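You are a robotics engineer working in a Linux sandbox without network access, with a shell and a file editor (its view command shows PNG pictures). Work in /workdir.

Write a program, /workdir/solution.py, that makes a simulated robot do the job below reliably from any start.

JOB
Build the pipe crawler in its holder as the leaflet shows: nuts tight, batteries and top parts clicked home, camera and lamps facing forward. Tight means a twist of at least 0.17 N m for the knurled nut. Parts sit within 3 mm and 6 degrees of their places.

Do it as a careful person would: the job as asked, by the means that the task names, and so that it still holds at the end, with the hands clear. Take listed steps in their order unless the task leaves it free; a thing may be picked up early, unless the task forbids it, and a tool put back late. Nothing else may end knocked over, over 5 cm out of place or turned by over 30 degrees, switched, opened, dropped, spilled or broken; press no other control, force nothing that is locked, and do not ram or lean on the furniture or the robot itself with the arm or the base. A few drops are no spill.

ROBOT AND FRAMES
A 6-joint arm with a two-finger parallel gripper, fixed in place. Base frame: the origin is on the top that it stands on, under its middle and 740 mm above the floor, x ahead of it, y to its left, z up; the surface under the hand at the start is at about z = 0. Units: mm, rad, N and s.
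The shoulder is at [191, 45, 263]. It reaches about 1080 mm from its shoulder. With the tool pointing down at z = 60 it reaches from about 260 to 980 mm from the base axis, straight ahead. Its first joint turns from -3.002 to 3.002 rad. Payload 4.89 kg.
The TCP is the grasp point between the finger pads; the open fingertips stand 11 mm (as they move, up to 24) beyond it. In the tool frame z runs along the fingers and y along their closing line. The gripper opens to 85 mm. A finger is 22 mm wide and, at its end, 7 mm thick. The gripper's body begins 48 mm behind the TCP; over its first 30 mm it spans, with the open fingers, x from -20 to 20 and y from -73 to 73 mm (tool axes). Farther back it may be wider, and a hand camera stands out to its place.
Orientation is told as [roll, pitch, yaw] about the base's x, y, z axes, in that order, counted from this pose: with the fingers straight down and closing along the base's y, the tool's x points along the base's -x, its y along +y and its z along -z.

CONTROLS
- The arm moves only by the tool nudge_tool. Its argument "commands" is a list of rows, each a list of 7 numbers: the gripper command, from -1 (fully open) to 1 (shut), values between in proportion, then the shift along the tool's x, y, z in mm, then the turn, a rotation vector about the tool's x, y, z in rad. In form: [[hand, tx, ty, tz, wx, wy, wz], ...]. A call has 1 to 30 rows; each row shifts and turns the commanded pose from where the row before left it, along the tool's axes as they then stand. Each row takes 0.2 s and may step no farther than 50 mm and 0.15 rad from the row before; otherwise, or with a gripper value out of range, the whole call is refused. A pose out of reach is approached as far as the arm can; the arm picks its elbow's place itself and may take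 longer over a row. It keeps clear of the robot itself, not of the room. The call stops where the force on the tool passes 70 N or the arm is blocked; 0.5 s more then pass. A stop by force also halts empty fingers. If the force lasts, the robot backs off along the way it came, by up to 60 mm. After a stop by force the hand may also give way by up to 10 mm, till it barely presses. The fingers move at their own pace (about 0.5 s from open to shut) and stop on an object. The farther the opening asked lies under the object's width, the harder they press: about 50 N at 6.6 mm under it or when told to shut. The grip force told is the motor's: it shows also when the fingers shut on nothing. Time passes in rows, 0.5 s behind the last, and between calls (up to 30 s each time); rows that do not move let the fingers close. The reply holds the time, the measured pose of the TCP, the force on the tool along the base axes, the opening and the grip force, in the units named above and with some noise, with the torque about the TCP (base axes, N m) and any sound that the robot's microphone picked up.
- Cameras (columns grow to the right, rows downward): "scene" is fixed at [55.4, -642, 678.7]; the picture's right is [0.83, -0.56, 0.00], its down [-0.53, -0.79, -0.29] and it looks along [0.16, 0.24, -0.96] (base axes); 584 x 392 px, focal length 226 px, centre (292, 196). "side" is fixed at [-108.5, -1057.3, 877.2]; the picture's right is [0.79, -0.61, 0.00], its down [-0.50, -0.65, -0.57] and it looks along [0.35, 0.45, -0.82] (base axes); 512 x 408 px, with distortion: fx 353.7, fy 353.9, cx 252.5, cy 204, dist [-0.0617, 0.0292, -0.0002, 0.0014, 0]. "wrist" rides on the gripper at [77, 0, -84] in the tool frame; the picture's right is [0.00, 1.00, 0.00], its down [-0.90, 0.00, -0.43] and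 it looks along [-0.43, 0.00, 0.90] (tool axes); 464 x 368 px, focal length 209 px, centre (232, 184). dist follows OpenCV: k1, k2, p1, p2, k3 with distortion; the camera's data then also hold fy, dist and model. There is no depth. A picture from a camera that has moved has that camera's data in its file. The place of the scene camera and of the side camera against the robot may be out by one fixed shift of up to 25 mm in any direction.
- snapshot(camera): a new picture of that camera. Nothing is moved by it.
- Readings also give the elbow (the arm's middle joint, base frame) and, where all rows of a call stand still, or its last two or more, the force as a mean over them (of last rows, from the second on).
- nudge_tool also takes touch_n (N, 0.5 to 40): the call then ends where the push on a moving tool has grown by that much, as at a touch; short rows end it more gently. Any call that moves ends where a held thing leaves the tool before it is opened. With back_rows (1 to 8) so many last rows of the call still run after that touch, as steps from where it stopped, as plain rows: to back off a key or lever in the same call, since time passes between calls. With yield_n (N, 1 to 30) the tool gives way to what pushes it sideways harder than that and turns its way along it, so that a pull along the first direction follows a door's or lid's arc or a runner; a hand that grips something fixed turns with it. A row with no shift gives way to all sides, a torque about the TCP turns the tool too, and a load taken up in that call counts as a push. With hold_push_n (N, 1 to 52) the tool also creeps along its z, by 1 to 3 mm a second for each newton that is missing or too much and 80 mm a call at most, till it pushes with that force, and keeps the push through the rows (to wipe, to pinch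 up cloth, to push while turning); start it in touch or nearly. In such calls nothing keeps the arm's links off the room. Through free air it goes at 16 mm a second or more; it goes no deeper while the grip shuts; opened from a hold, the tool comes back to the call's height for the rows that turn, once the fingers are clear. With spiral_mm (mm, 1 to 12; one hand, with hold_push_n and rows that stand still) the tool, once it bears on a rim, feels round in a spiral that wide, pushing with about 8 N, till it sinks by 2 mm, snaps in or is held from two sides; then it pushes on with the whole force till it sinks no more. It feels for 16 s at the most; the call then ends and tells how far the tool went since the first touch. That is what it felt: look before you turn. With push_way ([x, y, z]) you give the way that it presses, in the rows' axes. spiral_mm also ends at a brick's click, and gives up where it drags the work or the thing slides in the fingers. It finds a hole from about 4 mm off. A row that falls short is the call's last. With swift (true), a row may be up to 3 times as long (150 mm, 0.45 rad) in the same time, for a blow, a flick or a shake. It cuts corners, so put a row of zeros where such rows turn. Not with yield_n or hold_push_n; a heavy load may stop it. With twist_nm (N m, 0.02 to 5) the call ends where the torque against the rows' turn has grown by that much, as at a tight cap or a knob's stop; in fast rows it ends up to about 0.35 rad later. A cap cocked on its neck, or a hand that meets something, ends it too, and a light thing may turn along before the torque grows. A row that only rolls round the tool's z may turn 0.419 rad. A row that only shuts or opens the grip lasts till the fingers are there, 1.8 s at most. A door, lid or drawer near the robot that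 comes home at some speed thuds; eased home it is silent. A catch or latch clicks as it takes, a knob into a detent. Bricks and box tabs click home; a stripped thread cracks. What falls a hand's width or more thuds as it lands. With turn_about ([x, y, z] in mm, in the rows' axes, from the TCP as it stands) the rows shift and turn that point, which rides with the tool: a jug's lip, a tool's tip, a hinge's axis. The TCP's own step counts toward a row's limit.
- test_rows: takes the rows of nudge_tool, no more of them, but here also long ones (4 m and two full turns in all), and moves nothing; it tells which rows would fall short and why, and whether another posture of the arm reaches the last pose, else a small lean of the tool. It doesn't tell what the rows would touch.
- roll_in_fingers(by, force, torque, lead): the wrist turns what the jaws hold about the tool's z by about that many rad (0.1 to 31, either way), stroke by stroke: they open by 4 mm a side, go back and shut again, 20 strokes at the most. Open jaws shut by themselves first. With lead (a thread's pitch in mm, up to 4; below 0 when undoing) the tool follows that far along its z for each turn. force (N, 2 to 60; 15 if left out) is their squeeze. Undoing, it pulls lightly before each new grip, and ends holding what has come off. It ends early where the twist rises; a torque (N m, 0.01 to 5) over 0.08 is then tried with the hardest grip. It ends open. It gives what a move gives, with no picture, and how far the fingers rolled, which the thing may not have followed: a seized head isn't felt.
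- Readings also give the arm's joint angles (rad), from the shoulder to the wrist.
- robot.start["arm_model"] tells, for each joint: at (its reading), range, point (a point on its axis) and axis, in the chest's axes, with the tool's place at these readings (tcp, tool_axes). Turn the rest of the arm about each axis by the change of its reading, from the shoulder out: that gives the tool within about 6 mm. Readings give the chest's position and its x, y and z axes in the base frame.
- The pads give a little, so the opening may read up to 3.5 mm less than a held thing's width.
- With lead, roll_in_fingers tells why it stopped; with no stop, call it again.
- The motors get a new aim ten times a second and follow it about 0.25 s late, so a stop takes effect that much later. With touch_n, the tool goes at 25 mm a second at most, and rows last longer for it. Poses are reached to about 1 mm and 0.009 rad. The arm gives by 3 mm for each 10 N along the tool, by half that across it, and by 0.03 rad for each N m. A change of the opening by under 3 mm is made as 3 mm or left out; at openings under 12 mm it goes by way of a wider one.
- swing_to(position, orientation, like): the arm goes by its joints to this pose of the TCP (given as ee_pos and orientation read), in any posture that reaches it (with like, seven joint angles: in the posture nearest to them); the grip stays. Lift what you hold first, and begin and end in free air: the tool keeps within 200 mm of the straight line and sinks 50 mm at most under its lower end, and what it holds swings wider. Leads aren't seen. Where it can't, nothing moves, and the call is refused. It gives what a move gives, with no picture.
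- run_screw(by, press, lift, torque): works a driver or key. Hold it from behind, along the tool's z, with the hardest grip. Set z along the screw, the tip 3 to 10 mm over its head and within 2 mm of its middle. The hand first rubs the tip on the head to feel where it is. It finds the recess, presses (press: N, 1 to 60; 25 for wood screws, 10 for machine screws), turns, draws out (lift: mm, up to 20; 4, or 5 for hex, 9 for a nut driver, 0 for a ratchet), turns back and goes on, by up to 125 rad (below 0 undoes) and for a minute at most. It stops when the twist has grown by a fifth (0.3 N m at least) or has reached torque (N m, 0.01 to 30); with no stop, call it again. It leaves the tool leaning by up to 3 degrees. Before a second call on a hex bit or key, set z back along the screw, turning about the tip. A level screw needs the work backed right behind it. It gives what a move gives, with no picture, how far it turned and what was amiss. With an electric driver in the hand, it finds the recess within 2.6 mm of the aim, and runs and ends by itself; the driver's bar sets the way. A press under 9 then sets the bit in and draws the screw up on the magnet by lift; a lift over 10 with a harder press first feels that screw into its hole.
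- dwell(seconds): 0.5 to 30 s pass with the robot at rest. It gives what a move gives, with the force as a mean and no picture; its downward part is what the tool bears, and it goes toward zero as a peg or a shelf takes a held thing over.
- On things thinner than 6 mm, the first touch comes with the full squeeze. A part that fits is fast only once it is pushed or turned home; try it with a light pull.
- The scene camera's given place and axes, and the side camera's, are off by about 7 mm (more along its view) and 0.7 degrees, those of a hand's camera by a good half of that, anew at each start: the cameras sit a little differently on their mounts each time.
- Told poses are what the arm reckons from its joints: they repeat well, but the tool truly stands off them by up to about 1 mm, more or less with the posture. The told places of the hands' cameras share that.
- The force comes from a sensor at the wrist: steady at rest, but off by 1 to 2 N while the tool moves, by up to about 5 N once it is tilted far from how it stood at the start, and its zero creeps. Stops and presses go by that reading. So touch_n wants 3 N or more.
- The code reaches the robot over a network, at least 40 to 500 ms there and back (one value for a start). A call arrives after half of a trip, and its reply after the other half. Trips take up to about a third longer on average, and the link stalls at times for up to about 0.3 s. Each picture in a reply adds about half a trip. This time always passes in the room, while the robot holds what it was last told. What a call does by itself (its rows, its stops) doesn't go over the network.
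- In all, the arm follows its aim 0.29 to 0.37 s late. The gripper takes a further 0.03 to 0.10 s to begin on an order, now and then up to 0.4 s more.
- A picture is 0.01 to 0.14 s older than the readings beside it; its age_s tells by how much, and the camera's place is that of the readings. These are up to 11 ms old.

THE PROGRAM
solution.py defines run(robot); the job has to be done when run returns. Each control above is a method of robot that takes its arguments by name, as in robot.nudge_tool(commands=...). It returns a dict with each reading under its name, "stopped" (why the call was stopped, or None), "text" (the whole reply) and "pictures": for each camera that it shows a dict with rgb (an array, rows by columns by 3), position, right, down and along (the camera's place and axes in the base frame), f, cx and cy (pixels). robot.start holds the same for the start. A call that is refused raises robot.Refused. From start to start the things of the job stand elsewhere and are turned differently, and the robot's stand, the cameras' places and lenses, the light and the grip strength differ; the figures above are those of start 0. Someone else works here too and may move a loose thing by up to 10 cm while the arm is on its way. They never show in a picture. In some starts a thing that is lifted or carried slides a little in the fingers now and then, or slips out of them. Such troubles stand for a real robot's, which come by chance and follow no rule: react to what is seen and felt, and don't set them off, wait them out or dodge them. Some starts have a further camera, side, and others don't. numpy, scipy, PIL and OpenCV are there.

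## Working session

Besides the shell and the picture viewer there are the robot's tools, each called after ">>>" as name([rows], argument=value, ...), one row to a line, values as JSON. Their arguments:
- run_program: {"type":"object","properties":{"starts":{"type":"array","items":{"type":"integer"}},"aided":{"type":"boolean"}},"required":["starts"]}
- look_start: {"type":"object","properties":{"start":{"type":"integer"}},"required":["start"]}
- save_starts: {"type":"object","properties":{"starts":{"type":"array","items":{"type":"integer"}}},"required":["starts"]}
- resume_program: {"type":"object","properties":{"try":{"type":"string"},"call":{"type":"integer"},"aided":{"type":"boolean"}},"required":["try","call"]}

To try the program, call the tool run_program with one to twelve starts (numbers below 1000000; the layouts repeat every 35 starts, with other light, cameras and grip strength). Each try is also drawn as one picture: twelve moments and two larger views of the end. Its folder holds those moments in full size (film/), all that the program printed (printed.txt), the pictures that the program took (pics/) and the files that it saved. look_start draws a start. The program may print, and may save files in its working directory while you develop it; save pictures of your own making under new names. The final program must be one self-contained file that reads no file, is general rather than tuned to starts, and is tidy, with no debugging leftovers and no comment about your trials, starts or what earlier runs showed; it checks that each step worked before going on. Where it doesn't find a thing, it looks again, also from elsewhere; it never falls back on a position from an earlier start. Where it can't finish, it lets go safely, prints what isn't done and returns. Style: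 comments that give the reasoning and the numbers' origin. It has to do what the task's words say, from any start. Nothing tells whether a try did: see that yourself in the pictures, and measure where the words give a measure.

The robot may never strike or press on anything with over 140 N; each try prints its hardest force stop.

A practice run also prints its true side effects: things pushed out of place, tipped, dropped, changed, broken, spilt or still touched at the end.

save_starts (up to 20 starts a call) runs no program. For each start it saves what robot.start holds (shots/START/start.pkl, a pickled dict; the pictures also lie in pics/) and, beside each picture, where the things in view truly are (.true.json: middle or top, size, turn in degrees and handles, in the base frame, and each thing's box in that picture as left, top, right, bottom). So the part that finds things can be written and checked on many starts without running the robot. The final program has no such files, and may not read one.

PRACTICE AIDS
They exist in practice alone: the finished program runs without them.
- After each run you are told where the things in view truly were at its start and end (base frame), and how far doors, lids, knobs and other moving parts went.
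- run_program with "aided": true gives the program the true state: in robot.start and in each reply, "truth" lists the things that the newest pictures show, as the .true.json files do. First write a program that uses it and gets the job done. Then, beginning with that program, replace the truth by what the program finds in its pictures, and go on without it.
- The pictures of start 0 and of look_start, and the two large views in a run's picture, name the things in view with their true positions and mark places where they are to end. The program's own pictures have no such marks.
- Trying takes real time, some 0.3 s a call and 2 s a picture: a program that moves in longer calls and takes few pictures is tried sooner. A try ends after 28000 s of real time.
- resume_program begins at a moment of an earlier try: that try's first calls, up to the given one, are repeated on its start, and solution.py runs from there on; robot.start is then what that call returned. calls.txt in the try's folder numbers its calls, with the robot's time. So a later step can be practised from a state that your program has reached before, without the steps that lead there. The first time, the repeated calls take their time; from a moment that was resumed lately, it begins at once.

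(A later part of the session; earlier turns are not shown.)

```bash
cd /workdir/dev/src; cat 40_find.py 55_hand.py
```

```text
# ------------------------------------------------------------------------------- finding things

# A pixel's tone is the logarithm of its brightness, of red over green and of green over blue, each
# taken against the bench in the same picture: that cancels the light and the camera's colour cast.
# The ranges hold some 95 % of each material's pixels in sample pictures of the kit.
TONES = np.array([[1 / 3, 1, 0], [1 / 3, -1, 1], [1 / 3, 0, -1]], np.float32)
PALETTE = {BLACK: ((-9, -0.9), (-0.12, 0.16), (-0.32, 0.4)),
           METAL: ((-0.9, 9), (-0.1, 0.06), (-0.22, -0.02)),
           YELLOW: ((-0.95, 9), (0.05, 0.3), (0.33, 9)),
           ORANGE: ((-9, 9), (0.4, 0.72), (0.22, 0.9)),
           RED: ((-9, 9), (0.62, 9), (-0.25, 0.12)),
           GREEN: ((-1.5, 0), (-0.5, -0.2), (-0.14, 0.12)),
           BLUE: ((-9, -0.25), (-0.7, -0.12), (-9, -0.42)),
           PRINT: ((0, 9), (-0.35, -0.08), (-0.48, -0.22)),
           PAPER: ((-0.3, 9), (-0.09, 0.02), (-0.16, -0.06)),
           BENCH: ((-0.65, 0.35), (-0.035, 0.045), (-0.03, 0.04))}
BEIGE = np.array([0.075, 0.15])     # the bench's own two ratios; a colour cast shifts them by up to 0.07


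class ColourView(View):
    """A view that knows how well each pixel agrees with each colour, from 0 to 1."""

    def __init__(self, picture, work, error=np.eye(4), robot=(), things=()):
        super().__init__(picture, error, robot)
        self.layers = {}
        tones = np.log(cv2.GaussianBlur(self.rgb, (0, 0), 0.6) + 12) @ TONES    # 12 damps the grain in the dark
        tones -= self.bench_tone(tones, work, things)
        tones[..., 2] += 0.065 * np.clip(tones[..., 0], -0.8, 0.4)              # shade is a little yellower
        self.colours = np.zeros((len(PALETTE), *tones.shape[:2]), np.float32)
        for colour, ranges in PALETTE.items():
            low, high = np.array(ranges, np.float32).T
            blur = np.float32((0.2, 0.03, 0.03) if colour in (BENCH, PAPER) else (0.2, 0.07, 0.07))
            self.colours[colour] = np.exp(-(((tones - np.clip(tones, low, high)) / blur) ** 2).sum(-1))
        self.colours[:BENCH] *= 1 - self.colours[BENCH]
        self.colours[PAPER] = np.delete(self.colours, (METAL, BENCH), 0).max(0)  # with the kit printed on it
        self.strange = 1 - cv2.dilate(self.colours[BENCH], np.ones((5, 5)))      # colours bleed by 2 pixels

    def pixel_grid(self, step):
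        return np.mgrid[:self.size[1]:step, :self.size[0]:step][::-1].transpose(1, 2, 0)

    def bench_tone(self, tones, work, things):
        """The commonest beige among the pixels that may show the table round the work."""
        pixels, tones = self.pixel_grid(5).reshape(-1, 2), tones[::5, ::5].reshape(-1, 3)
        rays = self.rays(pixels)
        spots = self.eye - rays * self.eye[2] / np.minimum(rays[:, 2:], -0.01)
        weights = (np.exp(-((spots - work) ** 2).sum(1) / 400 ** 2 - ((tones[:, 1:] - BEIGE) ** 2).sum(1) / 0.1 ** 2)
                   * np.isinf(self.nearest(pixels, things)) * ramp(tones[:, 0], 3.7, 4.3) + 1e-12)
        counts, *bins = np.histogram2d(*tones[:, 1:].T, 60, np.c_[BEIGE - 0.15, BEIGE + 0.15], weights=weights)
        peak = np.unravel_index(cv2.GaussianBlur(counts, (0, 0), 3).argmax(), counts.shape)
        weights *= np.exp(-((tones[:, 1:] - (bins[0][peak[0]], bins[1][peak[1]])) ** 2).sum(1) / 0.03 ** 2) + 1e-12
        return np.average(tones, axis=0, weights=weights).astype(np.float32)

    def known(self, things):
        """The depth and colour of the robot and these things, at every second pixel."""
        grid = self.pixel_grid(2)
        depth, colour = np.full(grid.shape[:2], np.inf, np.float32), np.full(grid.shape[:2], -1)
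        for thing in [*self.robot, *things]:
            key = thing.shape, thing.pose.tobytes()
            if key not in self.layers:
                rays = self.rays(grid.reshape(-1, 2))
                near = np.flatnonzero(self.passes(rays, thing))
                layer = np.full((len(rays), 2), 1e6, np.float32)
                layer[near] = np.transpose(thing.hit(self.eye, rays[near]))
                layer[np.isinf(layer[:, 0])] = 1e6
                # One cell more all round takes in the blurred rim.
                layer = layer.reshape(grid.shape)
                layer = np.where(layer < 1e6, layer, cv2.erode(layer, np.ones((3, 3))))
                covered = np.nonzero(layer[..., 0] < 1e6)
                self.layers[key] = covered, *layer[covered].T
            covered, depths, colours = self.layers[key]
            colour[covered] = np.where(depths < depth[covered], colours, colour[covered])
            depth[covered] = np.minimum(depths, depth[covered])
        return depth, colour

    def tell(self, points, colours, known):
        """How well each point shows its colour, how strange it looks, and whether the picture can tell.

        It can't where a known thing hides the point, or lies behind it and may look the same.
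        """
        pixels = self.project(points)
        column, row = np.moveaxis(np.clip(pixels + 0.5, 0, self.size - 1).astype(int), -1, 0)
        depth, behind = self.depth(points), known[1][row // 2, column // 2]
        telling = (self.frames(pixels) & (depth > 20) & (depth < known[0][row // 2, column // 2])
                   & (behind != colours) & (behind != PAPER) & ((behind != METAL) | (colours != BLACK)))
        strange = self.strange[row, column] * (behind < 0)
        return self.colours[colours, row, column] * telling, strange * telling, telling

    def samples(self, thing, count=400):
        """Points all over the thing as it shows from here and in a ring round it, with its colours."""
        ahead = thing.middle - self.eye
        plane = frame(thing.pose[:3, np.abs(ahead @ thing.pose[:3, :3] / np.ptp(thing.shape.points, axis=0)).argmin()],
                      ahead, self.eye)
        corners = apply(inverse(plane) @ thing.pose, thing.shape.points)
        corners = corners[:, :2] / np.maximum(corners[:, 2:], 0.3 * np.linalg.norm(ahead))
        low, high = corners.min(0), corners.max(0)
        cell = np.sqrt((high - low).prod() / count)
        ring = round(np.sqrt(count) / 10)
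        grid = np.meshgrid(*[np.arange(a - (ring - 0.5) * cell, b + ring * cell, cell) for a, b in zip(low, high)], 1)
        rays = np.concatenate(grid, axis=-1) @ plane[:3, :3].T
        layer = np.transpose(thing.hit(self.eye, rays.reshape(-1, 3))).reshape(*rays.shape[:2], 2)
        inside = np.isfinite(layer[..., 0])
        layer = np.where(inside[..., None], layer, 1e6).astype(np.float32)
        for _ in range(ring):
            layer = np.where(layer < 1e6, layer, cv2.erode(layer, np.ones((3, 3))))
        used = layer[..., 0] < 1e6
        return self.eye + rays[used] * layer[used][:, :1], layer[used][:, 1].astype(int), inside[used]


Match = collections.namedtuple("Match", "score pose")
NO_MATCH, NO_SHIFT = Match(0.0, None), np.zeros((1, 3))
# A thing that is there scores 0.55 to 0.9, a look-alike under 0.5 as a rule, bare bench under 0.2.
FAINT, LIKELY, CERTAIN = 0.35, 0.52, 0.68
SCATTER = 0.04      # by how much one reading of the pictures has to beat a likelier one


def best_of(matches):
    return max(matches, key=lambda match: match.score, default=NO_MATCH)


def ranked(matches, least):
    return sorted((match for match in matches if match.score > least), key=lambda match: -match.score)


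def shifts_within(span, step, rising=False):
    """A level disc of shifts, or a ball."""
    steps = np.arange(-round(span / step), round(span / step) + 1) * step
    shifts = np.array(list(itertools.product(steps, steps, steps if rising else [0])))
    return shifts[np.linalg.norm(shifts, axis=1) < span + step / 2]


class Search:
    """Looks for shapes in some views, among the things that are already known."""

    def __init__(self, views, others, on_bench=True):
        self.views, self.others, self.on_bench = views, others, on_bench
        self.known = {view: view.known(others) for view in views}

    def likeness(self, thing, views, shifts=NO_SHIFT, count=400):
        """For each shift of the thing: how well its colours fill its outline, less how far they spill over.

        A rim that is neither bench nor a known thing counts as half a spill: that rules out the floor.
        The tenth of a view that the sums start from drags a mostly hidden thing down.
        """
        filled, seen, spilt, seen_round = np.array([[0], [0.1], [0.05], [0.1]]) * np.ones(len(shifts))
        for view in views:
            points, colours, inside = view.samples(thing, count)
            agrees, strange, telling = view.tell(points + shifts[:, None], colours, self.known[view])
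            filled += agrees[:, inside].mean(1)
            seen += telling[:, inside].mean(1)
            spilt += np.maximum(agrees, strange * self.on_bench / 2)[:, ~inside].mean(1)
            seen_round += telling[:, ~inside].mean(1)
        return filled / seen - spilt / seen_round

    def shown(self, thing, view, shifts=NO_SHIFT):
        """The share of the thing on which the view can tell."""
        points, colours, inside = view.samples(thing)
        return view.tell(points + shifts[:, None], colours, self.known[view])[2][:, inside].mean()

    def seeds(self, shape, around, reach, count, heights):
        """The points within reach of a place at which a patch of the shape's colour and size stands out most."""
        steps = np.arange(-reach - 3 * shape.radius, reach + 3 * shape.radius, shape.radius / 8)
        peaks = []
        for height in heights:
            points = np.concatenate(np.meshgrid(around[0] + steps, around[1] + steps, height), axis=-1)
            sums = np.zeros((*points.shape[:2], 2), np.float32)
            for view in self.views:
                agrees, _, telling = np.max([view.tell(points, colour, self.known[view])
                                             for colour in shape.main_colours], axis=0)
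                sums += np.dstack([agrees, telling]) * (300 / np.linalg.norm(points - view.eye, axis=-1))[..., None] ** 4
            narrow, wide = [cv2.GaussianBlur(sums, (0, 0), width) for width in (3, 8)]
            patch = narrow[..., 0] / (narrow[..., 1] + wide[..., 1] / 5 + 1e-3) - wide[..., 0] / (wide[..., 1] + 1e-3)
            tops = ((patch == cv2.dilate(patch, np.ones((9, 9)))) & (patch > 0.04)
                    & (np.linalg.norm(points[..., :2] - around[:2], axis=-1) < reach))
            peaks += zip(patch[tops], points[tops])
        seeds = []
        for _, point in sorted(peaks, key=lambda peak: -peak[0]):
            if len(seeds) < count and all(np.linalg.norm(point - seed) > shape.radius for seed in seeds):
                seeds.append(point)
        return seeds

    def best(self, shape, poses, span, step, slack=ON_TABLE, doubt=lambda pose: 0):
        """The Match that explains the views best, among these poses shifted by up to span."""
        if not self.views:
            return NO_MATCH
        coarse, fine = [shifts_within(*sizes, slack is ANYHOW) for sizes in ((span, step), (0.7 * step, step / 3))]
        first = Thing(shape, poses[0])
        away = {view: np.linalg.norm(first.middle - view.eye) for view in self.views}
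        merit = {view: self.shown(first, view, coarse) / away[view] for view in self.views}
        views = [view for view in sorted(merit, key=merit.get)[-3:] if merit[view] >= max(merit.values()) / 2]
        for shifts in (coarse, fine):
            scores = [self.likeness(Thing(shape, pose), views, shifts) - doubt(pose) for pose in poses]
            rough = ranked((Match(row.max(), shift(*shifts[row.argmax()]) @ pose)
                            for row, pose in zip(scores, poses)), -np.inf)
            poses = [match.pose for match in rough[:50]]
        reach = max(3, *[step / 2 * view.focal / away[view] for view in views])
        found, tried = [], []
        for score, pose in rough:
            if len(tried) < 12 and score > max(0.1, rough[0].score - 0.15) and all(
                    angle_between(pose, other) > 0.6 for other in tried):
                tried.append(pose)
                thing = Thing(shape, pose)
                share = fit(thing, views, slack, others=self.others, reaches=np.geomspace(reach, 1.5, 5))
                likeness = self.likeness(thing, views, count=1600)[0]
                if not any(thing.overlaps(other) for other in self.others if isinstance(other, Part)):
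                    found.append(Match((2 * likeness + share) / 3 - doubt(pose), thing.pose))
        return best_of(found)

    def upright(self, shape, around, reach, count):
        """Matches of a long thing that stands on the table and looks the same from both ends."""
        turns = [turn(yaw * DEG * Z) for yaw in range(0, 180, 9)]
        return [self.best(shape, [shift(*seed[:2]) @ turned for turned in turns], shape.radius / 2, shape.radius / 10)
                for seed in self.seeds(shape, around, reach, count, [1.2 * shape.middle[2]])]

    def at(self, kind, place):
        """The best Match of a part that rests on the table about this place, likeliest on its usual face."""
        poses = [shift(*place[:2]) @ turn(yaw * Z) @ kind.resting(up) for up in kind.ups for yaw in kind.yaws(up)]
        return self.best(kind.shape, poses, 0.8 * kind.shape.radius, kind.shape.radius / 6,
                         doubt=lambda pose: SCATTER / 2 * (pose[2, :3] @ kind.ups[0] < 0.9))

    def near(self, kind, around, reach, count):
        """Matches of a part on the table, at the likeliest places within reach of a point."""
        height = 1.3 * apply(kind.resting(kind.ups[0]), kind.shape.middle)[2]
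        return [self.at(kind, seed) for seed in self.seeds(kind.shape, around, reach, count, [height])]

    def anyhow(self, kind, around, reach):
        """The best Match of a part that may lean or lie on something. It takes views from several sides."""
        matches = []
        for seed in self.seeds(kind.shape, around, reach, 3, range(15, 130, 15)):
            poses = [shift(*seed) @ turned @ shift(*-kind.shape.middle) for turned in kind.attitudes]
            matches.append(self.best(kind.shape, poses, 0.6 * kind.shape.radius, kind.shape.radius / 5, ANYHOW))
        match = best_of(matches)
        return match if match.pose is None else match._replace(pose=kind.plainest(match.pose))


# --------------------------------------------------------------------------------------- moving

GIVE = np.array([0.15, 0.15, 0.3])      # mm for each N along the tool's axes, as given for the arm


def paced(poses, step=46.0):
    """One pose for each row, along the line through these poses, with a gentle start and end."""
    marks = np.cumsum([0] + [max(distance(a, b) / step, angle_between(a, b) / 0.14, 1e-9)
                             for a, b in zip(poses, poses[1:])])
    for count in itertools.count(1):
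        sizes = np.minimum(1, 0.4 * np.minimum(np.arange(count) + 1, count - np.arange(count)))
        if sizes.sum() >= marks[-1]:
            break
    places = np.interp(np.cumsum(sizes) / sizes.sum() * marks[-1], marks, np.arange(len(poses)))
    legs = np.minimum(places.astype(int), len(poses) - 2)
    return [blend(poses[leg], poses[leg + 1], place - leg) for leg, place in zip(legs, places)]


class Hand:
    """Moves the tool along poses, and keeps the newest readings."""

    def __init__(self, robot):
        self.robot = robot
        self.opening, self.aim = 85.0, None
        self.held = 0.0     # the gap at which the fingers took hold of what they carry
        self.snaps = 0      # how many catches have been heard
        self.read(robot.start)

    def read(self, reply):
        self.reply, self.gap, self.stopped = reply, reply["finger_gap"], reply["stopped"] or ""
        self.snaps += any(line.startswith("heard") and "snap" in line for line in reply["text"].splitlines())
        self.joints = np.delete(reply["joint angles"], 2)       # the third of the seven is idle
        self.pose = shift(*reply["ee_pos"])
        self.pose[:3, :3] = Rotation.from_euler("xyz", reply["orientation"]).as_matrix() * (-1, 1, -1)
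        # Rows count from the robot's aim, which it does not tell. What was last asked for and what
        # it reads are each within half a millimetre of that; their mean is nearer still.
        near = self.aim is not None and distance(self.aim, self.pose) < 1.5 and (
            angle_between(self.aim, self.pose) < 0.012)
        self.aim = blend(self.aim, self.pose, 0.5) if near else self.pose

    def call(self, control, **arguments):
        try:
            self.read(control(**arguments))
        except self.robot.Refused as refusal:
            self.aim = self.pose
            raise Setback(f"the robot refused: {refusal}") from refusal
        # The pads' give accounts for 3.5 mm at most.
        if self.held and (self.gap < self.held - 4 or "left the tool" in self.stopped):
            self.held = 0.0
            raise Setback("it slipped from the grip")

    def rows(self, poses, **options):
        """Runs one row for each pose; tells whether nothing stopped it."""
        for first in range(0, len(poses), 30):
            steps = [inverse(a) @ b for a, b in itertools.pairwise([self.aim, *poses[first:first + 30]])]
            self.aim = poses[first + len(steps) - 1]
            self.call(self.robot.nudge_tool, **options, commands=[
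                [1 - self.opening / 42.5, *step[:3, 3].tolist(), *turn_vector(step).tolist()] for step in steps])
            if self.stopped:
                return False
        return True

    def go(self, *poses, step=46.0):
        """Through free air. The still row at the end lets the arm catch up before a picture."""
        if not self.rows(paced([self.aim, *poses], step) + [poses[-1]]) or distance(self.pose, poses[-1]) > 8:
            raise Setback(f"the arm did not get there ({self.stopped})")

    def feel(self, *poses, force=8, step=5.0):
        """Slowly, ready to stop at a touch; tells whether it did."""
        return not self.rows(paced([self.aim, *poses], step), touch_n=force)

    def touch(self, pose):
        """As lightly as the sensor allows, and so slowly that the late stop adds only a few N."""
        return self.feel(pose, force=4, step=1.5)

    def grip(self, opening):
        self.held, self.opening = 0.0, float(np.clip(opening, 0, 85))
        self.rows([self.aim])

    def clasp(self):
        """Shuts the fingers; tells whether something is between them."""
        self.grip(0)
        self.held = self.gap * (self.gap > 4)
        return self.held > 0

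    def press(self, force, seconds=1.0, **options):
        """Pushes along the tool with this force, and eases off."""
        if self.rows([self.aim] * round(seconds / 0.2), hold_push_n=force, **options):
            # The robot's aim now lies beyond the tool by what the arm has given.
            self.aim = self.pose @ shift(*-GIVE * (self.reply["contact_force"] @ self.pose[:3, :3]))
            self.rows(paced([self.aim, self.pose], 10))

    def roll(self, **arguments):
        """Turns what is between the fingers, which open for each new stroke."""
        self.held = 0.0
        self.call(self.robot.roll_in_fingers, **arguments)

    def above(self, pose):
        return self.pose[2, 3] - pose[2, 3]

    def withdraw(self):
        self.go(*corridor(self.pose)[1::-1], step=25)
```

```bash
cd /workdir/dev/src; cat 50_plan.py
```

```text
# ------------------------------------------------------------------------------------- planning

# The tool's pose in the part's frame; the gap on the part and before; how much wider a skew may leave it.
Grasp = collections.namedtuple("Grasp", "tool width opening play", defaults=(0,))
# The part's poses before and after; its seat in the hull's frame, if it goes there; whether it is
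# lodged there already and only has to go deeper; and whether it is raked along instead of lifted.
Move = collections.namedtuple("Move", "source grasp target seat lodged raked", defaults=(None, False, False))
NO_LOAD = np.zeros((0, 4))
STAND_OFF = 85      # from here the camera has the part in full view, and the hand is above the others
TIP_ROOM = 2.5      # between fingertip and table: twice what the arm's reckoning may be out
RAKE_STROKE = 130   # from the arm's farthest reach to where the hand can point straight down
OVERHANG = 230      # how far hand and wrist may stray from the work, into a room that is unknown


def corridor(pose):
    """The way in to a tool pose, from the stand-off; the last 15 mm go straight down."""
    return [shift(*STAND_OFF * unit(Z - pose[:3, 2])) @ pose, shift(z=15) @ pose, pose]


def load_balls(shape, grasp):
    return move_balls(inverse(grasp.tool), as_balls(lattice(box(*zip(shape.low, shape.high)), 14)))


def pad_contact(shape, tool, width):
    """The area in mm2 on which each pad bears; 0 if a wider bit of the shape is within 1 mm of them."""
    def inside(half_gap, spare):
        across, along = np.meshgrid(np.linspace(-10 - spare, 10 + spare, 11), np.linspace(-37, spare - 1, 19))
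        return [(shape.clearance(apply(tool, np.c_[across.ravel(), np.full(across.size, side * half_gap),
                                                   along.ravel() + fingertip(width)])) < 0).sum() for side in BOTH]

    return 0 if any(inside(width / 2 + 1.5, 2)) else 4 * min(inside(width / 2 - 0.9, 0))


def stands(pose):
    """Whether a part is upright within 14 degrees, which flat pads can still square up."""
    return pose[2, 2] > np.cos(14 * DEG)


def turns_needed(up):
    """How many quarter turns stand a part upright."""
    return int(round(1 - up[2]))


def strain(joints):
    """0 in a comfortable posture; more near the stand's pole, stretched, folded or twisted."""
    pan, _, elbow, _, bend, roll = joints
    return (3 * ramp(-pan, 1.5, 2) + 2 * ramp(elbow, 0.5, 0) + 3 * ramp(elbow, 2.35, 2.75)
            + ramp(abs(bend - np.pi / 2), 0.6, 1.3) + ramp(abs(roll), 1.5, 3) / 2)


def beyond(corners, points):
    """How far each point lies outside the polygon round these corners, seen from above."""
    sides = ConvexHull(np.array(corners)[:, :2], qhull_options="QJ").equations
    return (points[:, :2] @ sides[:, :2].T + sides[:, 2]).max(1)


def clearance(balls, things):
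    """The least distance between the balls and the things, up to 40 mm."""
    least = 40.0
    for thing in things:
        away = np.linalg.norm(balls[:, :3] - thing.middle, axis=1) - balls[:, 3]
        near = balls[away < thing.shape.radius + least]
        if len(near):
            least = min(least, (thing.clearance(near[:, :3]) - near[:, 3]).min())
    return least


class Planner:
    """Finds grasps, free spots and routes among the things on the table."""

    def __init__(self, arm, tool):
        self.arm = arm
        self.fixed = [Thing(STAND, np.eye(4))]
        self.crawler = Thing(HULL_IN_HOLDER)
        self.loose = []
        self.on_table = []          # points where the table is known to be
        self.visited = [arm.origin, tool[:3, 3], tool[:3, 3] + 20 * X, tool[:3, 3] + 20 * Y]
        self.clutter = LEAFLET.high[2]      # how high the things may be that haven't been seen
        self.barred = []            # tool poses that did not work out
        self.daring = False         # whether tight and skewed grasps count too

    def things(self, without=None):
        return [thing for thing in [*self.fixed, self.crawler, *self.loose]
                if thing is not without and thing.pose is not None]

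    def room(self, joints, gap, load=NO_LOAD, without=None):
        """How near the robot and its load come to a thing, its bulk to the table or to itself."""
        pose = self.arm.pose(joints)
        long_links, wrist = self.arm.balls(joints)
        body = move_balls(pose, BODY_BALLS)
        front = np.vstack([body, wrist])
        bulk = np.vstack([front, long_links[6:]])
        balls = np.vstack([bulk, move_balls(pose, np.vstack([finger_balls(round(gap)), load]))])
        return min(clearance(balls, self.things(without)), (bulk[:, 2] - bulk[:, 3]).min(),
                   (cdist(body[:, :3], long_links[:, :3]) - body[:, 3:] - long_links[:, 3]).min(),
                   OVERHANG - (beyond(self.on_table + self.visited, front) + front[:, 3]).max())

    def effort(self, pose):
        """The greatest strain on the way in to a tool pose; infinite where it can't be done."""
        joints = [self.arm.solve(step) for step in corridor(pose)[::2]]
        if any(q is None for q in joints) or any(
                distance(pose, other) < 15 and angle_between(pose, other) < 0.2 for other in self.barred):
            return np.inf
        return max(strain(q) for q in joints)

    def passable(self, part, pose, grasp, margin, load_margin):
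        """Whether the hand gets to the part in this pose, and away with it, with room to spare."""
        top, low, end = corridor(pose @ grasp.tool)
        load = load_balls(part.shape, grasp)
        hand = np.vstack([finger_balls(round(grasp.opening)), BODY_BALLS])
        for tool in (end, low, blend(low, top, 0.33), blend(low, top, 0.67), top):
            joints = self.arm.solve(tool)
            if (joints is None or self.room(joints, 85 if tool is top else grasp.opening, without=part) < margin
                    or clearance(move_balls(tool, hand), [Thing(part.shape, pose)]) < 0.8
                    or clearance(move_balls(tool, load), self.things(part)) < load_margin):
                return False
        return True

    def opened(self, part, pose, grasp):
        """The grasp with the widest opening that gets through, or None."""
        # The load is taken as a box, which may well reach into a close neighbour.
        overlap = min(0, clearance(move_balls(pose @ grasp.tool, load_balls(part.shape, grasp)), self.things(part)))
        for spare, margin in [(22, 6), (12, 6)] + [(8, 2)] * self.daring:
            wide = grasp._replace(opening=min(grasp.width + grasp.play + spare, 85))
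            if self.passable(part, pose, wide, margin, overlap - 8):
                return wide
        return None

    def seating(self, part, pose, seat):
        """The move that takes an upright part from above and straight to its seat, or None."""
        if not stands(pose):
            return None
        kind, goal, options = part.kind, self.crawler.pose @ seat, []
        closing, tips, width = kind.hold
        for side in BOTH:
            grasp = Grasp(frame(side * closing, -Z, tips + fingertip(width) * Z), width, width + 7)
            sources, targets = [sorted((self.effort(at @ twin @ grasp.tool), k) for k, twin
                                       in enumerate(kind.twins)) for at in (pose, goal)]
            options += [(first + second, grasp, pose @ kind.twins[i], goal @ kind.twins[j])
                        for first, i in sources for second, j in targets[:2] if first + second < np.inf]
        for _, grasp, source, target in sorted(options, key=lambda option: option[0]):
            if self.room(self.arm.solve(target @ grasp.tool), grasp.opening, without=part) > 0.5:
                if kind.lodged(pose, goal):
                    return Move(shift(z=max(pose[2, 3] - goal[2, 3], 0)) @ target, grasp, target, seat, True)
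                wide = self.opened(part, source, grasp)
                if wide:
                    return Move(source, wide, target, seat)
        return None

    def grasps(self, part, pose, new_up=None):
        """Grasps to lift the part by and set it down as it lies, or with new_up on top; best first.

        The tool leans about the line along which the pads close, so the part can be tipped by the
        difference between the lean at which it is taken and that at which it is left.
        """
        up, options = pose[2, :3], []
        skews = np.arange(-3, 4) * 11 * DEG if self.daring and new_up is None else (0,)
        new_up = part.kind.settled(pose) if new_up is None else new_up
        for rank, (closing, middle, width) in enumerate(part.kind.grips):
            if abs(closing @ up) > (0.8 if self.daring else 0.4) or abs(closing @ new_up) > 0.25:
                continue
            corners = np.vstack([*finger_solids(width), *finger_solids(min(width + 22 + 12 * self.daring, 85))])
            for side, lean, skew in itertools.product(BOTH, np.arange(-70, 71, 7) * DEG, skews):
                line = apply(turn(skew * up), closing)
                top = unit(up - line * (line @ up))
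                back = np.cos(lean) * top + np.sin(lean) * np.cross(line, top)
                if min(back @ up, back @ new_up) < np.cos(71 * DEG):
                    continue
                # The pads reach half their width past the middle, unless the table is in the way.
                tool = frame(side * line, -back, middle) @ shift(z=11 - fingertip(width))
                for way in (up, new_up):
                    lowest = (apply(tool, corners) @ way).min() - (part.shape.points @ way).min()
                    tool = shift(*unit(way - line * (line @ way)) * max(0, TIP_ROOM - lowest)) @ tool
                area = pad_contact(part.shape, tool, width) if skew == 0 else 50
                if area >= 30:
                    cost = self.effort(pose @ tool) + 0.15 * rank + 5 * abs(skew) + 40 / area - back @ (up + new_up)
                    options.append((cost, Grasp(tool, width, 85, 20 * abs(skew))))
        for cost, grasp in sorted(options, key=lambda option: option[0]):
            grasp = cost < np.inf and self.opened(part, pose, grasp)
            if grasp:
                yield grasp

    def spots(self, part, pose):
        """A few roomy places on the table, in easy reach and near the way to the crawler."""
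        polar = np.array(list(itertools.product(np.arange(400, 781, 25), np.arange(-1.7, 2.6, 0.04))))
        points = self.arm.origin * (1, 1, 0) + 30 * Z + polar[:, :1] * np.c_[
            np.cos(polar[:, 1]), np.sin(polar[:, 1]), np.zeros(len(polar))]
        points = points[beyond(self.on_table, points) < -10]
        others = [*self.things(part), Thing(FINISHED, self.crawler.pose)]
        free = np.min([thing.clearance(points) for thing in others], axis=0) - part.shape.radius / 3
        cost = cdist(points, [pose[:3, 3], self.crawler.middle]).sum(1) - 6 * np.minimum(free, 70 + part.shape.radius)
        chosen = []
        for k in np.argsort(cost):
            if len(chosen) < 8 and free[k] > 30 and all(np.linalg.norm(points[k] - p) > 70 for p in chosen):
                chosen.append(points[k])
        return [shift(x, y) for x, y, _ in chosen]

    def landings(self, part, pose, grasp, up):
        """Moves that leave the part, held by this grasp, on a free spot with this side up; best first."""
        targets = [(0.3 * rank, spot @ turn(yaw * DEG * Z) @ part.kind.resting(up))
                   for rank, spot in enumerate(self.spots(part, pose)) for yaw in range(0, 360, 30)]
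        costs = [cost + self.effort(target @ grasp.tool) + 0.1 * angle_between(target, pose) for cost, target in targets]
        for k in np.argsort(costs):
            if costs[k] < np.inf and self.passable(part, targets[k][1], grasp, margin=10, load_margin=20):
                yield Move(pose, grasp, targets[k][1])

    def transfers(self, part, pose, new_up=None):
        """Moves that leave the part on a free spot, as it lies or with new_up on top; best first."""
        up = part.kind.settled(pose) if new_up is None else new_up
        for grasp in itertools.islice(self.grasps(part, pose, new_up), 6):
            yield from itertools.islice(self.landings(part, pose, grasp, up), 6)

    def rakings(self, part):
        """Moves that draw a part along the table, toward the robot first.

        The shut fingertips go down behind it, or only behind its top: the cover's peg is 7 mm high.
        """
        fingers, pose = finger_balls(0), part.pose
        inward, top = unit((self.arm.origin - part.middle) * (1, 1, 0)), apply(pose, part.shape.points)[:, 2].max()
        for yaw, aside, level, lean in itertools.product(sorted(range(-160, 181, 20), key=abs), (0, -0.65, 0.65),
                                                         (TIP_ROOM, top + TIP_ROOM - PEG), (0, 30, 45)):
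            way = apply(turn(yaw * DEG * Z), inward)
            across = np.cross(way, Z)
            tool = (shift(*part.middle[:2], level) @ shift(*aside * part.shape.radius * across)
                    @ turn(-lean * DEG * across) @ frame(across, -Z, np.zeros(3)) @ shift(-11, 0, -fingertip(0)))
            if clearance(move_balls(tool, fingers), [part]) > 0 or self.effort(tool) == np.inf:
                continue
            while clearance(move_balls(shift(*2 * way) @ tool, fingers), [part]) < TIP_ROOM - 0.1:
                tool = shift(*-way) @ tool
            grasp = Grasp(inverse(pose) @ tool, 0, 0)
            lane = [shift(*stroke * way) @ pose for stroke in np.linspace(0, RAKE_STROKE, 5)]
            spare = min(10, clearance(move_balls(tool, load_balls(part.shape, grasp)), self.things(part)) - 1)
            if (self.effort(tool) < np.inf and beyond([self.arm.origin, *self.on_table], lane[-1][None, :3, 3]) < 20
                    and all(self.passable(part, place, grasp, 6, spare) for place in lane)):
                yield Move(pose, grasp, lane[-1], raked=True)

    def first_move(self, part, pose, seat, moves):
        """The first of this many moves that bring the part from this pose to its seat, or None."""
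        if moves == 1:
            return self.seating(part, pose, seat)
        needed = turns_needed(part.kind.settled(pose))
        ups = [up for up in part.kind.ups if turns_needed(up) == needed - 1] + [None] * (moves > needed + 1)
        return next((move for up in ups for move in self.transfers(part, pose, up)
                     if self.first_move(part, move.target, seat, moves - 1)), None)

    def next_move(self, part, seat):
        """The part's next move toward its seat: with room to spare, after raking if need be; else daring."""
        def from_pose(pose):
            least = turns_needed(part.kind.settled(pose)) + 1
            return self.first_move(part, pose, seat, least) or self.first_move(part, pose, seat, least + 1)

        self.daring = False
        move = from_pose(part.pose)
        if move is None and apply(part.pose, part.shape.points)[:, 2].min() < 2:
            move = next((move for move in itertools.islice(self.rakings(part), 8) if from_pose(move.target)), None)
        if move is None:
            self.daring = True
            move = from_pose(part.pose)
        return move

    def move_aside(self, part):
        """A move that takes the part to a free spot, or None."""
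        for self.daring in (False, True):
            for move in self.transfers(part, part.pose):
                return move
        return None

    def neighbours(self, part):
        """The loose parts that an open hand at this one may meet, the nearest first."""
        gaps = {other: other.clearance(part.middle[None])[0] - part.shape.radius
                for other in self.loose if other is not part and other.pose is not None}
        return [other for other in sorted(gaps, key=gaps.get) if gaps[other] < 73]

    def hemmed_in(self, part):
        """Whether the crawler, once it has its wheels, would leave the part no room to be taken."""
        built = Thing(FINISHED, self.crawler.pose)
        near = clearance(as_balls(apply(part.pose, part.shape.points)), [built])
        if not 8 < near < 40:
            return near <= 8
        self.daring, self.fixed = False, [*self.fixed, built]
        grasp = next(self.grasps(part, part.pose), None)
        self.fixed.pop()
        return grasp is None

    def viewpoint(self, point, away, facing=None):
        """A free tool pose that points at a place from so far away, or None.

        The camera is to be on the side that facing names, if any. It leans only to gain reach.
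        """
        outward = unit((point - self.arm.origin) * (1, 1, 0))
        options = []
        for lean, yaw in itertools.product((0, -15, 15, 30, 45), range(0, 360, 30)):
            pose = (shift(*point) @ turn(lean * DEG * np.cross(outward, Z)) @ turn(yaw * DEG * Z)
                    @ frame(np.cross(Z, outward), -Z, away * Z))
            joints = self.arm.solve(pose)
            if joints is not None and pose[2, 3] > self.clutter + 30:
                wish = -outward if facing is None else facing
                options.append((strain(joints) + abs(lean) / 20 - 2 * wish @ pose[:3, 0], pose, joints))
        return next((pose for _, pose, joints in sorted(options, key=lambda option: option[0])
                     if self.room(joints, 85) > 20), None)

    def route(self, start, goal, gap, load=NO_LOAD, without=None):
        """Tool poses from these joint angles to those: straight, else by way of a raised posture.

        Away from its ends a route keeps 25 mm from everything known, if it can, and as much above
        the clutter: that clears any loose part, also one that has been moved unseen.
        """
        hand = np.vstack([finger_balls(round(gap)), load])[:, :3]

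        def spare(joints):
            lowest = apply(self.arm.pose(joints), hand)[:, 2].min()
            return min(self.room(joints, gap, load, without), lowest - self.clutter)

        ends = [(self.arm.pose(joints), spare(joints)) for joints in (start, goal)]
        detours = [(0, 600), *itertools.product((0.12, 0.25, 0.45, 0.7, 1), (600, 430, 780))]
        for margin, swing, (share, radius) in itertools.product((25, 10), (0, 1), detours):
            raised = self.arm.solve(frame(Y, -Z, (self.arm.origin[0] + radius, 0, 400)))
            raised[0] = self.arm.polar(self.on_table[0] if self.on_table else self.visited[1])[1]
            vias = [start, *[q + share * (raised - q) * (swing, 1, 1, 1, 1, 0) for q in (start, goal)], goal]
            # A step of the path shifts the hand by 30 mm or so.
            path = np.vstack([np.linspace(a, b, int(np.abs((b - a) * (30, 25, 18, 12, 12, 5)).max()) + 2)
                              for a, b in zip(vias, vias[1:])])
            if all(spare(q) >= min(margin, *[least - 3 + margin / 125 * distance(self.arm.pose(q), end)
                                             for end, least in ends]) for q in path):
                return [self.arm.pose(q) for q in path]
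        raise Setback("no free route")
```

```bash
cd /workdir/dev/src; cat 58_look.py
```

```text
# -------------------------------------------------------------------------------- looking round

# Places in the hull's frame, in a ring: from 230 mm above them the camera covers the work area twice.
RING = [(-135, 130), (-380, 130), (-380, -160), (-135, -160), (135, -160), (380, -160), (380, 130), (135, 130)]
PART_HEIGHT = 55    # of the antenna when it stands; only the wheels are a little higher


def calibrated(guess, views):
    """The share of the hull's outline that fits, its pose, and the camera's error on the hand.

    Each view shows the hull shifted by that error, which turns with the hand; so views from
    several sides tell the two apart. That gets the fit near enough to settle on the right edges.
    """
    guesses = [guess @ turn(yaw * DEG * Z) for yaw in range(-3, 4)]
    matches = [Search([view], []).best(HULL_IN_HOLDER, guesses, 21, 3, UPRIGHT) for view in views]
    seen = [(view, match.pose[:3, 3]) for view, match in zip(views, matches) if match.score > LIKELY]
    if len(seen) < 3:
        return 0.0, guess, np.eye(4)
    rates = np.vstack([np.c_[X, Y, -view.pose[:3, :3]] for view, _ in seen])
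    x, y, *error = np.linalg.lstsq(rates, np.concatenate([place for _, place in seen]), rcond=None)[0]
    for view in views:
        view.pose = view.pose @ shift(*error)
    hull = Thing(HULL, frame(best_of(matches).pose[:3, 1], Z, (x, y, 0)))
    share = fit(hull, views, reaches=(4, 3, 2, 1.5, 1.5), mounting=MOUNTING)
    return share, hull.pose, inverse(views[0].told) @ views[0].pose


class Lookout:
    """Takes the hand camera about, and keeps the planner's idea of the table up to date."""

    def __init__(self, robot):
        self.robot, self.hand, self.arm = robot, Hand(robot), Arm(robot.start)
        self.plan = Planner(self.arm, self.hand.pose)
        self.crawler = self.plan.crawler
        self.work = self.hand.pose[:3, 3] * (1, 1, 0)       # the middle of the work, as far as known
        self.camera_error = np.eye(4)

    def travel(self, pose, part=None, grasp=None):
        """Through free air, with the part in the fingers or else with them wide open."""
        goal = self.arm.solve(pose)
        if goal is None:
            raise Setback("out of reach")
        if part is None:
            self.hand.opening = 85
        load = NO_LOAD if part is None else load_balls(part.shape, grasp)
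        self.hand.go(*self.plan.route(self.hand.joints, goal, max(self.hand.gap, self.hand.opening), load, part), pose)

    def view(self, picture, error=np.eye(4)):
        robot = [Thing(gripper_shape(round(self.hand.gap)), self.hand.pose), Thing(STAND, np.eye(4))]
        return ColourView(picture, self.work, error, robot, self.plan.things())

    def look(self):
        return self.view(self.robot.snapshot(camera="wrist")["pictures"]["wrist"], self.camera_error)

    def look_from(self, poses):
        """The views from those of the tool poses that the hand can get to."""
        views = []
        for pose in poses:
            if pose is not None:
                with contextlib.suppress(Setback):
                    self.travel(pose)
                    views.append(self.look())
        return views

    def look_round(self, point, away, sides):
        """Views of a point from several sides, beginning with the one that the camera is on."""
        return self.look_from([self.plan.viewpoint(point, away, apply(turn(2 * np.pi * k / sides * Z), self.hand.pose[:3, 0]))
                               for k in range(sides)])

    def sweep(self, facing=None):
        """Views of the whole work area."""
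        return self.look_from(self.plan.viewpoint(apply(self.crawler.pose, np.array([x, y, 0])), 230, facing)
                              for x, y in RING)

    # ------------------------------------------------------------------------ the first survey

    def survey(self):
        self.find_hull()
        self.find_surroundings()
        self.calibrate()
        self.plan.visited += [apply(self.crawler.pose, np.array([x, y, 0])) for x, y in RING]
        self.plan.loose = [Part(kind) for kind, _ in STEPS]
        for facing in (None, unit(self.work)):
            if any(part.pose is None for part in self.plan.loose):
                self.name_parts(self.sweep(facing))
        self.plan.on_table += [part.middle for part in self.plan.loose if part.pose is not None]

    def find_hull(self):
        """The fixed camera suggests where the hull is, else the hand's; a look from above decides."""
        def overviews():
            yield self.view(self.robot.start["pictures"]["scene"])
            for way in (X, Y, -X, -Y):
                yield from self.look_from([self.plan.viewpoint(self.work + 80 * way, 400, -way)])

        for overview in overviews():
            guesses = ranked(Search([overview], []).upright(HULL_IN_HOLDER, self.work, 550, 6), FAINT)
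            self.hand.go(shift(z=max(0, self.plan.clutter + 75 - self.hand.pose[2, 3])) @ self.hand.pose)
            for guess in guesses[:2]:
                place = guess.pose[:3, 3]
                self.plan.visited.append(place)
                for view in self.look_from([self.plan.viewpoint(place, 340)]):
                    match = best_of(Search([view], []).upright(HULL_IN_HOLDER, place, 120, 2))
                    if match.score > LIKELY:
                        self.crawler.pose, self.work = match.pose, match.pose[:3, 3]
                        self.plan.on_table = list(apply(match.pose, np.vstack([np.zeros(3), box(250, 230, 0)])))
                        return
                self.plan.visited.pop()
        raise Impasse("the hull is nowhere to be seen")

    def find_surroundings(self):
        """The leaflet stands behind the work, and the crawler faces to its right as it does on the leaflet."""
        hull, views = self.crawler.pose, []
        places = [hull @ turn(half * np.pi * Z) @ shift(y=200) @ turn(yaw * DEG * Z)
                  for half in (0, 1) for yaw in range(-12, 13, 6)]
        for height in (self.plan.clutter + 70, self.plan.clutter + 150):
            # The camera sees 48 degrees to each side; leaning by 20 more takes in the leaflet's top.
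            views += self.look_from(hull @ shift(z=height) @ turn(side * lean * DEG * X) @ frame(side * Y, -Z, np.zeros(3))
                                    for side in BOTH for lean in (-20, 20))
            search = Search(views, self.plan.things(), on_bench=False)
            leaflet = best_of(search.best(LEAFLET, poses, 380, 20) for poses in (places[:5], places[5:]))
            if leaflet.score > LIKELY:
                break
        if leaflet.score < FAINT:
            raise Impasse("the leaflet is nowhere to be seen")
        if apply(inverse(hull), leaflet.pose[:3, 3])[1] < 0:
            self.crawler.pose = hull @ turn(np.pi * Z)
        self.plan.fixed.append(Thing(LEAFLET, leaflet.pose))
        bins = ranked(Search(views, self.plan.things(), on_bench=False).upright(BIN, self.work, 900, 2), FAINT)
        self.plan.fixed += [Thing(WALL, leaflet.pose), *[Thing(BIN, match.pose) for match in bins[:1]]]
        self.plan.clutter = PART_HEIGHT

    def calibrate(self):
        """Finds the hull's exact pose and the camera's true place on the hand together."""
        for away in (120, 160, 140):
            views = self.look_round(self.work + HULL_TOP * Z, away, 4)
            share, pose, error = calibrated(self.crawler.pose, views)
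            if share > 0.5:
                self.crawler.pose, self.camera_error = pose, error
                return
        raise Impasse("the hull can't be measured")

    def name_parts(self, views):
        """Shares out the matches, the clearest first: a motor's black side would also pass for a lamp.

        Two like parts that lie close show as one patch; the second shows once the first is known.
        """
        for _ in range(3):
            missing = collections.Counter(part.kind for part in self.plan.loose if part.pose is None)
            search = Search(views, self.plan.things())
            offers = [(match, kind) for kind, count in missing.items()
                      for match in ranked(search.near(kind, self.work, 650, count + 3), LIKELY)]
            for match, kind in sorted(offers, key=lambda offer: -offer[0].score):
                part = next((part for part in self.plan.loose if part.kind is kind and part.pose is None), None)
                if part and not any(Thing(kind.shape, match.pose).overlaps(thing) for thing in self.plan.things()):
                    part.pose = match.pose
            if not offers:
                return

    # ----------------------------------------------------------------------------- single parts

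    def locate(self, part, least):
        """Measures the part from where the hand is; tells whether it scores that much."""
        search, poses = Search([self.look()], self.plan.things(part)), [part.pose]
        if len(part.kind.twins) == 1 and stands(part.pose):
            # Only a lens or a peg tells its front from its back, and it would fit either way round.
            # So this look, the closest, decides between the two without favour.
            poses.append(part.pose @ turn(np.pi * Z))
        expected, other = search.best(part.shape, poses, 8, 2), search.at(part.kind, part.middle)
        match = other if other.score > max(LIKELY, expected.score + SCATTER) else expected
        if match.score < LIKELY:
            # Bright metal takes on the colours round it, but keeps its edges.
            outline = Thing(part.shape, part.pose)
            match = best_of([match, Match(fit(outline, search.views, others=search.others), outline.pose)])
        if match.score > least:
            part.pose = match.pose
        return match.score > least

    def study(self, part, place, reach):
        """The best Match about a place, from close by and from three sides."""
        search = Search(self.look_round(place, 70 + reach, 3), self.plan.things(part))
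        match = best_of(search.near(part.kind, place, reach, 2))
        if match.score < CERTAIN:
            leaning = search.anyhow(part.kind, place, reach)
            match = leaning if leaning.score > match.score + 2 * SCATTER else match
        return match

    def leads(self, part):
        """Places at which a lost part may be, each with a reach: ever farther from where it last was."""
        def likeliest(views, around, reach):
            search = Search(views, self.plan.things(part))
            seeds = search.seeds(part.shape, around, reach, 5, (part.shape.radius / 2, COVER_TOP))
            return [(seed, 60) for seed in sorted(seeds, key=lambda seed: -search.at(part.kind, seed).score)[:2]]

        if part.last_place is not None:
            yield from likeliest(self.look_round(part.last_place * (1, 1, 0), 230, 2), part.last_place, 260)
        for side in BOTH:
            yield apply(self.crawler.pose, np.array([side * STUD_X, 0, HULL_TOP])), 110
        for facing in (None, unit(self.work)):
            yield from likeliest(self.sweep(facing), self.work, 750)

    def find(self, part):
        """Looks for a part that is lost."""
        best = NO_MATCH
        for place, reach in self.leads(part):
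            best = best_of([best, self.study(part, place, reach)])
            if best.score > LIKELY:
                break
        if best.score < FAINT:
            raise Impasse(f"the {part.kind.name} is nowhere to be seen")
        part.pose = best.pose
```

```bash
cd /workdir/dev/src; cat 60_job.py
```

```text
# -------------------------------------------------------------------------------------- the job

NUT_TORQUE = 0.25       # N m: half as much again as the 0.17 asked for, against the sensor's error
NUT_LEAD = 1.0          # mm a turn, as on an M6 stud
CLICK_FORCE = 50        # the stiffest push fit takes 45 N
SLIDE = 8               # mm that a part may slide down in the fingers before a look is sure to show it
SPIRALS = (3, 6)        # mm: the first covers the errors of sight and arm, the second a shifted grip
IN_HOLDER = np.array([1, 1, 0.3, 0.002, 0.002, 0.01])       # the play of hull and cover
IN_SEAT = np.array([2, 2, 3, 0.05, 0.05, 0.1])


class Builder(Lookout):
    def __init__(self, robot):
        super().__init__(robot)
        self.fitted = []            # the steps that are done

    def pieces(self):
        return [Thing(kind.shape, self.crawler.pose @ seat) for kind, seat in self.fitted]

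    # ---------------------------------------------------------------------- taking and leaving

    def approach(self, part, next_move):
        """Goes to the stand-off for the part's next move, till a look from there bears it out."""
        least = LIKELY
        for _ in range(8):
            if part.pose is None:
                self.find(part)
                least = FAINT
            move = next_move()
            if move is None:
                return None
            start, goal = [pose @ move.grasp.tool for pose in (move.source, move.target)]
            try:
                self.plan.route(self.arm.solve(corridor(start)[0]), self.arm.solve(corridor(goal)[0]),
                                move.grasp.width, load_balls(part.shape, move.grasp), part)
                self.travel(corridor(start)[0])
            except Setback:
                self.plan.barred.append(start)
                continue
            planned = part.pose
            if move.lodged:
                return move
            if not self.locate(part, least):
                part.lose(part.middle)
                continue
            source = part.pose @ inverse(planned) @ move.source
            if (distance(source, move.source) < 15 and angle_between(source, move.source) < 0.3
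                    and self.plan.passable(part, source, move.grasp, 1.5, -np.inf)):
                return move._replace(source=source)
        raise Setback("no look bears out where it is")

    def take(self, move):
        hand, (top, low, end) = self.hand, corridor(move.source @ move.grasp.tool)
        hand.opening = move.grasp.opening
        blocked = hand.feel(top, low, end) and distance(hand.pose, end) > 3
        # The pads give by up to 3.5 mm; any other gap means other faces or a corner between them.
        if blocked or not hand.clasp() or not -3.5 < hand.gap - move.grasp.width < 4 + move.grasp.play:
            self.plan.barred.append(end)
            hand.grip(move.grasp.opening)
            raise Setback("something is in the way" if blocked else "the fingers missed it")
        if not move.lodged:
            hand.withdraw()

    def carry(self, part, move):
        """Takes the part to the stand-off over its target; gives the move as a look from there corrects it.

        The part may have slid down in the fingers on the way, and the crawler in its holder.
        """
        self.travel(corridor(move.target @ move.grasp.tool)[0], part, move.grasp)
        views, held = [self.look()], self.hand.pose @ inverse(move.grasp.tool)
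        search = Search(views, self.plan.things(part), on_bench=False)
        scores = [search.likeness(Thing(part.shape, shift(z=-slid) @ held), views, count=900)[0] for slid in range(20)]
        if max(scores) > max(LIKELY, max(scores[:SLIDE // 2]) + SCATTER):
            held = shift(z=-np.argmax(scores)) @ held
            move = move._replace(grasp=move.grasp._replace(tool=inverse(held) @ self.hand.pose))
        if move.seat is None:
            return move
        in_crawler = inverse(self.crawler.pose) @ move.target
        self.measure_crawler(views, [Thing(part.shape, held)])
        return move._replace(target=self.crawler.pose @ in_crawler)

    def let_go(self, opening):
        self.hand.grip(opening)
        self.hand.withdraw()

    def set_down(self, part, move):
        hand, end = self.hand, move.target @ move.grasp.tool
        if hand.feel(corridor(end)[1], shift(z=SLIDE + 2) @ end):
            self.plan.barred.append(end)
            raise Setback("the spot is not free")
        hand.touch(shift(z=-SLIDE - 2) @ end)
        self.let_go(min(move.grasp.opening, hand.gap + 16))
        part.pose = move.target

    def rake(self, part, move):
        hand, (top, low, start) = self.hand, corridor(move.source @ move.grasp.tool)
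        hand.grip(move.grasp.opening)
        self.plan.barred.append(start)      # no second go, should the part be left behind
        if hand.feel(top, low, start) or hand.feel(move.target @ move.grasp.tool):
            raise Setback("something is in the way")
        hand.withdraw()
        part.lose(hand.pose[:3, 3])         # it may have turned, or slid off to one side

    def recover(self, part, move):
        """Ends with the hand empty and clear, and the part's pose in doubt."""
        hand = self.hand
        for _ in range(3):
            with contextlib.suppress(Setback):
                holding = hand.opening == 0 and hand.clasp()
                part.lose(hand.pose[:3, 3])
                hand.withdraw()
                if not holding:
                    return
                for landing in itertools.islice(self.plan.landings(part, move.source, move.grasp, move.target[2, :3]), 1):
                    self.set_down(part, self.carry(part, landing))
                    part.lose(part.middle)
                    return
        self.put_away()

    def put_away(self):
        """Lowers whatever is in the fingers till it bears, lets go and draws back."""
        hand = self.hand
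        with contextlib.suppress(Setback):
            if hand.opening == 0 and hand.clasp():
                hand.feel(shift(z=-hand.pose[2, 3]) @ hand.pose)
        with contextlib.suppress(Setback):
            self.let_go(hand.gap + 12)

    # --------------------------------------------------------------------------------- fitting

    def measure_crawler(self, views, others=()):
        """Takes its pose from the cover once that is on, else from the hull: each has 1 mm of play."""
        pieces = self.pieces()
        base = next((piece for piece in pieces if piece.shape is COVER), Thing(HULL, self.crawler.pose))
        expected, others = base.pose, [*others, *[piece for piece in pieces if piece is not base]]
        if fit(base, views, IN_HOLDER, others, reaches=(3, 2, 1.5)) > 0.5 and distance(base.pose, expected) < 3:
            self.crawler.pose = base.pose @ inverse(expected) @ self.crawler.pose

    def lower_in(self, end):
        """Tells whether the hand got all the way down. A push gets past a chamfer, a spiral past a rim."""
        hand = self.hand
        if hand.above(end) > 1:
            hand.press(10, 1 + hand.above(end) / 16)        # it creeps at 16 mm a second
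        for spiral in SPIRALS:
            if hand.above(end) > SLIDE / 2:
                hand.press(12, spiral_mm=spiral)
        if hand.above(end) > SLIDE:
            raise Setback("it does not go in")
        return hand.above(end) < 1.5

    def click_in(self, end, entry, snaps):
        """Tells whether the catch was heard. The part is not let go of before it is engaged."""
        hand = self.hand
        for spiral in SPIRALS:
            if hand.snaps == snaps:
                hand.press(CLICK_FORCE, spiral_mm=spiral)
        if hand.snaps == snaps:
            if hand.above(end) > entry - 2:
                raise Setback("it does not go in")
            hand.press(CLICK_FORCE + 2, 2)
        return hand.snaps > snaps

    def screw_on(self, end, entry, again):
        """Tells whether the nut came tight. One that has been tried before is first backed off."""
        hand = self.hand
        if again:
            hand.roll(by=-4 * np.pi, force=40, lead=-NUT_LEAD)
            hand.clasp()
        # A nut drops 5 mm over the stud before its thread takes; till then it would fall off.
        on_stud = max(entry, hand.above(end)) - 3
        for spiral in SPIRALS:
            hand.press(8, spiral_mm=spiral)
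            if hand.above(end) < on_stud:
                break
        else:
            raise Setback("it does not go on the stud")
        for _ in range(6):
            hand.roll(by=31, force=15, torque=NUT_TORQUE, lead=NUT_LEAD)
            if hand.stopped:
                break
        return "torque" in hand.stopped

    def in_seat(self, kind, pose, views, others):
        """Whether the views show the part within the job's 3 mm and 6 degrees, and 1 mm for the camera."""
        piece = Thing(kind.shape, pose)
        return (fit(piece, views, IN_SEAT, others) > 0.45
                and distance(piece.pose, pose) < 4 and kind.askew(piece.pose, pose) < 6 * DEG)

    def fit_in(self, part, move):
        hand, kind, snaps = self.hand, part.kind, self.hand.snaps
        end = move.target @ move.grasp.tool
        if not move.lodged and hand.feel(shift(z=kind.entry + SLIDE + 2) @ end):
            raise Setback("something is in the way over its seat")
        hand.touch(shift(z=-SLIDE / 2) @ end)
        if kind.joint == "weight":
            home = self.lower_in(end)
        elif kind.joint == "click":
            # One that takes the full force in silence at the second go, too, was home already.
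            home = self.click_in(end, kind.entry, snaps) or move.lodged
        else:
            home = self.screw_on(end, kind.entry, move.lodged)
        self.let_go(move.grasp.width + 8)
        part.pose = move.target
        # A catch proves the place; so does a second go, at which the part can't have slid in the grip.
        proven = home and (kind.joint == "click" or move.lodged)
        if not (proven or self.in_seat(kind, part.pose, self.look_round(part.middle, 100, 2), self.plan.things(part))):
            raise Setback("it is not in its seat")
        if home or kind.joint == "weight":
            self.plan.loose.remove(part)
            self.fitted.append((kind, move.seat))
            self.crawler.shape = self.crawler.shape.joined(kind.shape, move.seat)

    # ------------------------------------------------------------------------------- the steps

    def attempt(self, part, next_move):
        """Makes the part's next move, or recovers from trying to. Tells whether there was one."""
        move = None
        try:
            move = self.approach(part, next_move)
            if move is None:
                return False
            if move.raked:
                self.rake(part, move)
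            else:
                self.take(move)
                move = move if move.lodged else self.carry(part, move)
                (self.set_down if move.seat is None else self.fit_in)(part, move)
        except Setback as setback:
            print(f"{part.kind.name}: {setback}")
            if move is not None:
                self.recover(part, move)
        return True

    def move_aside(self, part):
        return self.attempt(part, lambda: self.plan.move_aside(part))

    def make_room(self, axle):
        """The wheels reach out past the hull, so what lies there has to go before an axle comes."""
        for part in self.plan.loose * 3:
            if part is not axle and part.pose is not None and self.plan.hemmed_in(part):
                self.move_aside(part)

    def install(self, kind, seat):
        def trouble(part):
            if part.pose is None:
                return 1e4
            return 1e3 * turns_needed(kind.settled(part.pose)) + distance(part.pose, self.crawler.pose @ seat)

        parts = collections.deque(sorted((part for part in self.plan.loose if part.kind is kind), key=trouble))
        for _ in range(14):
            part = parts[0]
            if kind is AXLES:
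                self.make_room(part)
            if not self.attempt(part, lambda: self.plan.next_move(part, seat)):
                # No way to take it: a neighbour goes, else it is looked at anew; and what failed
                # before gets another chance.
                if not any(self.move_aside(other) for other in self.plan.neighbours(part)):
                    part.lose(part.middle)
                self.plan.barred.clear()
                parts.rotate()
            if part not in self.plan.loose:
                return
        raise Impasse(f"giving up on the {kind.name}")

    def inspect(self):
        """A last look at the finished crawler. Motor and batteries are covered, and the head vouches for the mast."""
        views = self.look_round(self.work + COVER_TOP * Z, 150, 3)
        self.measure_crawler(views)
        hull, pieces = Thing(HULL_IN_HOLDER, self.crawler.pose), self.pieces()
        for (kind, _), piece in zip(self.fitted, pieces):
            others = [hull, *[other for other in pieces if other is not piece]]
            if kind not in (MOTORS, BATTERIES, MASTS) and not self.in_seat(kind, piece.pose, views, others):
                print(f"the {kind.name} may have shifted in its seat")

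    def build(self):
        self.survey()
        while len(self.fitted) < len(STEPS):
            self.install(*STEPS[len(self.fitted)])
        self.inspect()


def run(robot):
    builder = Builder(robot)
    try:
        builder.build()
        print("the crawler is built")
    except Exception as reason:     # whatever ends the job, the hand has to let go safely
        builder.put_away()
        print(f"{reason}; not fitted:", ", ".join(kind.name for kind, _ in STEPS[len(builder.fitted):]))
```

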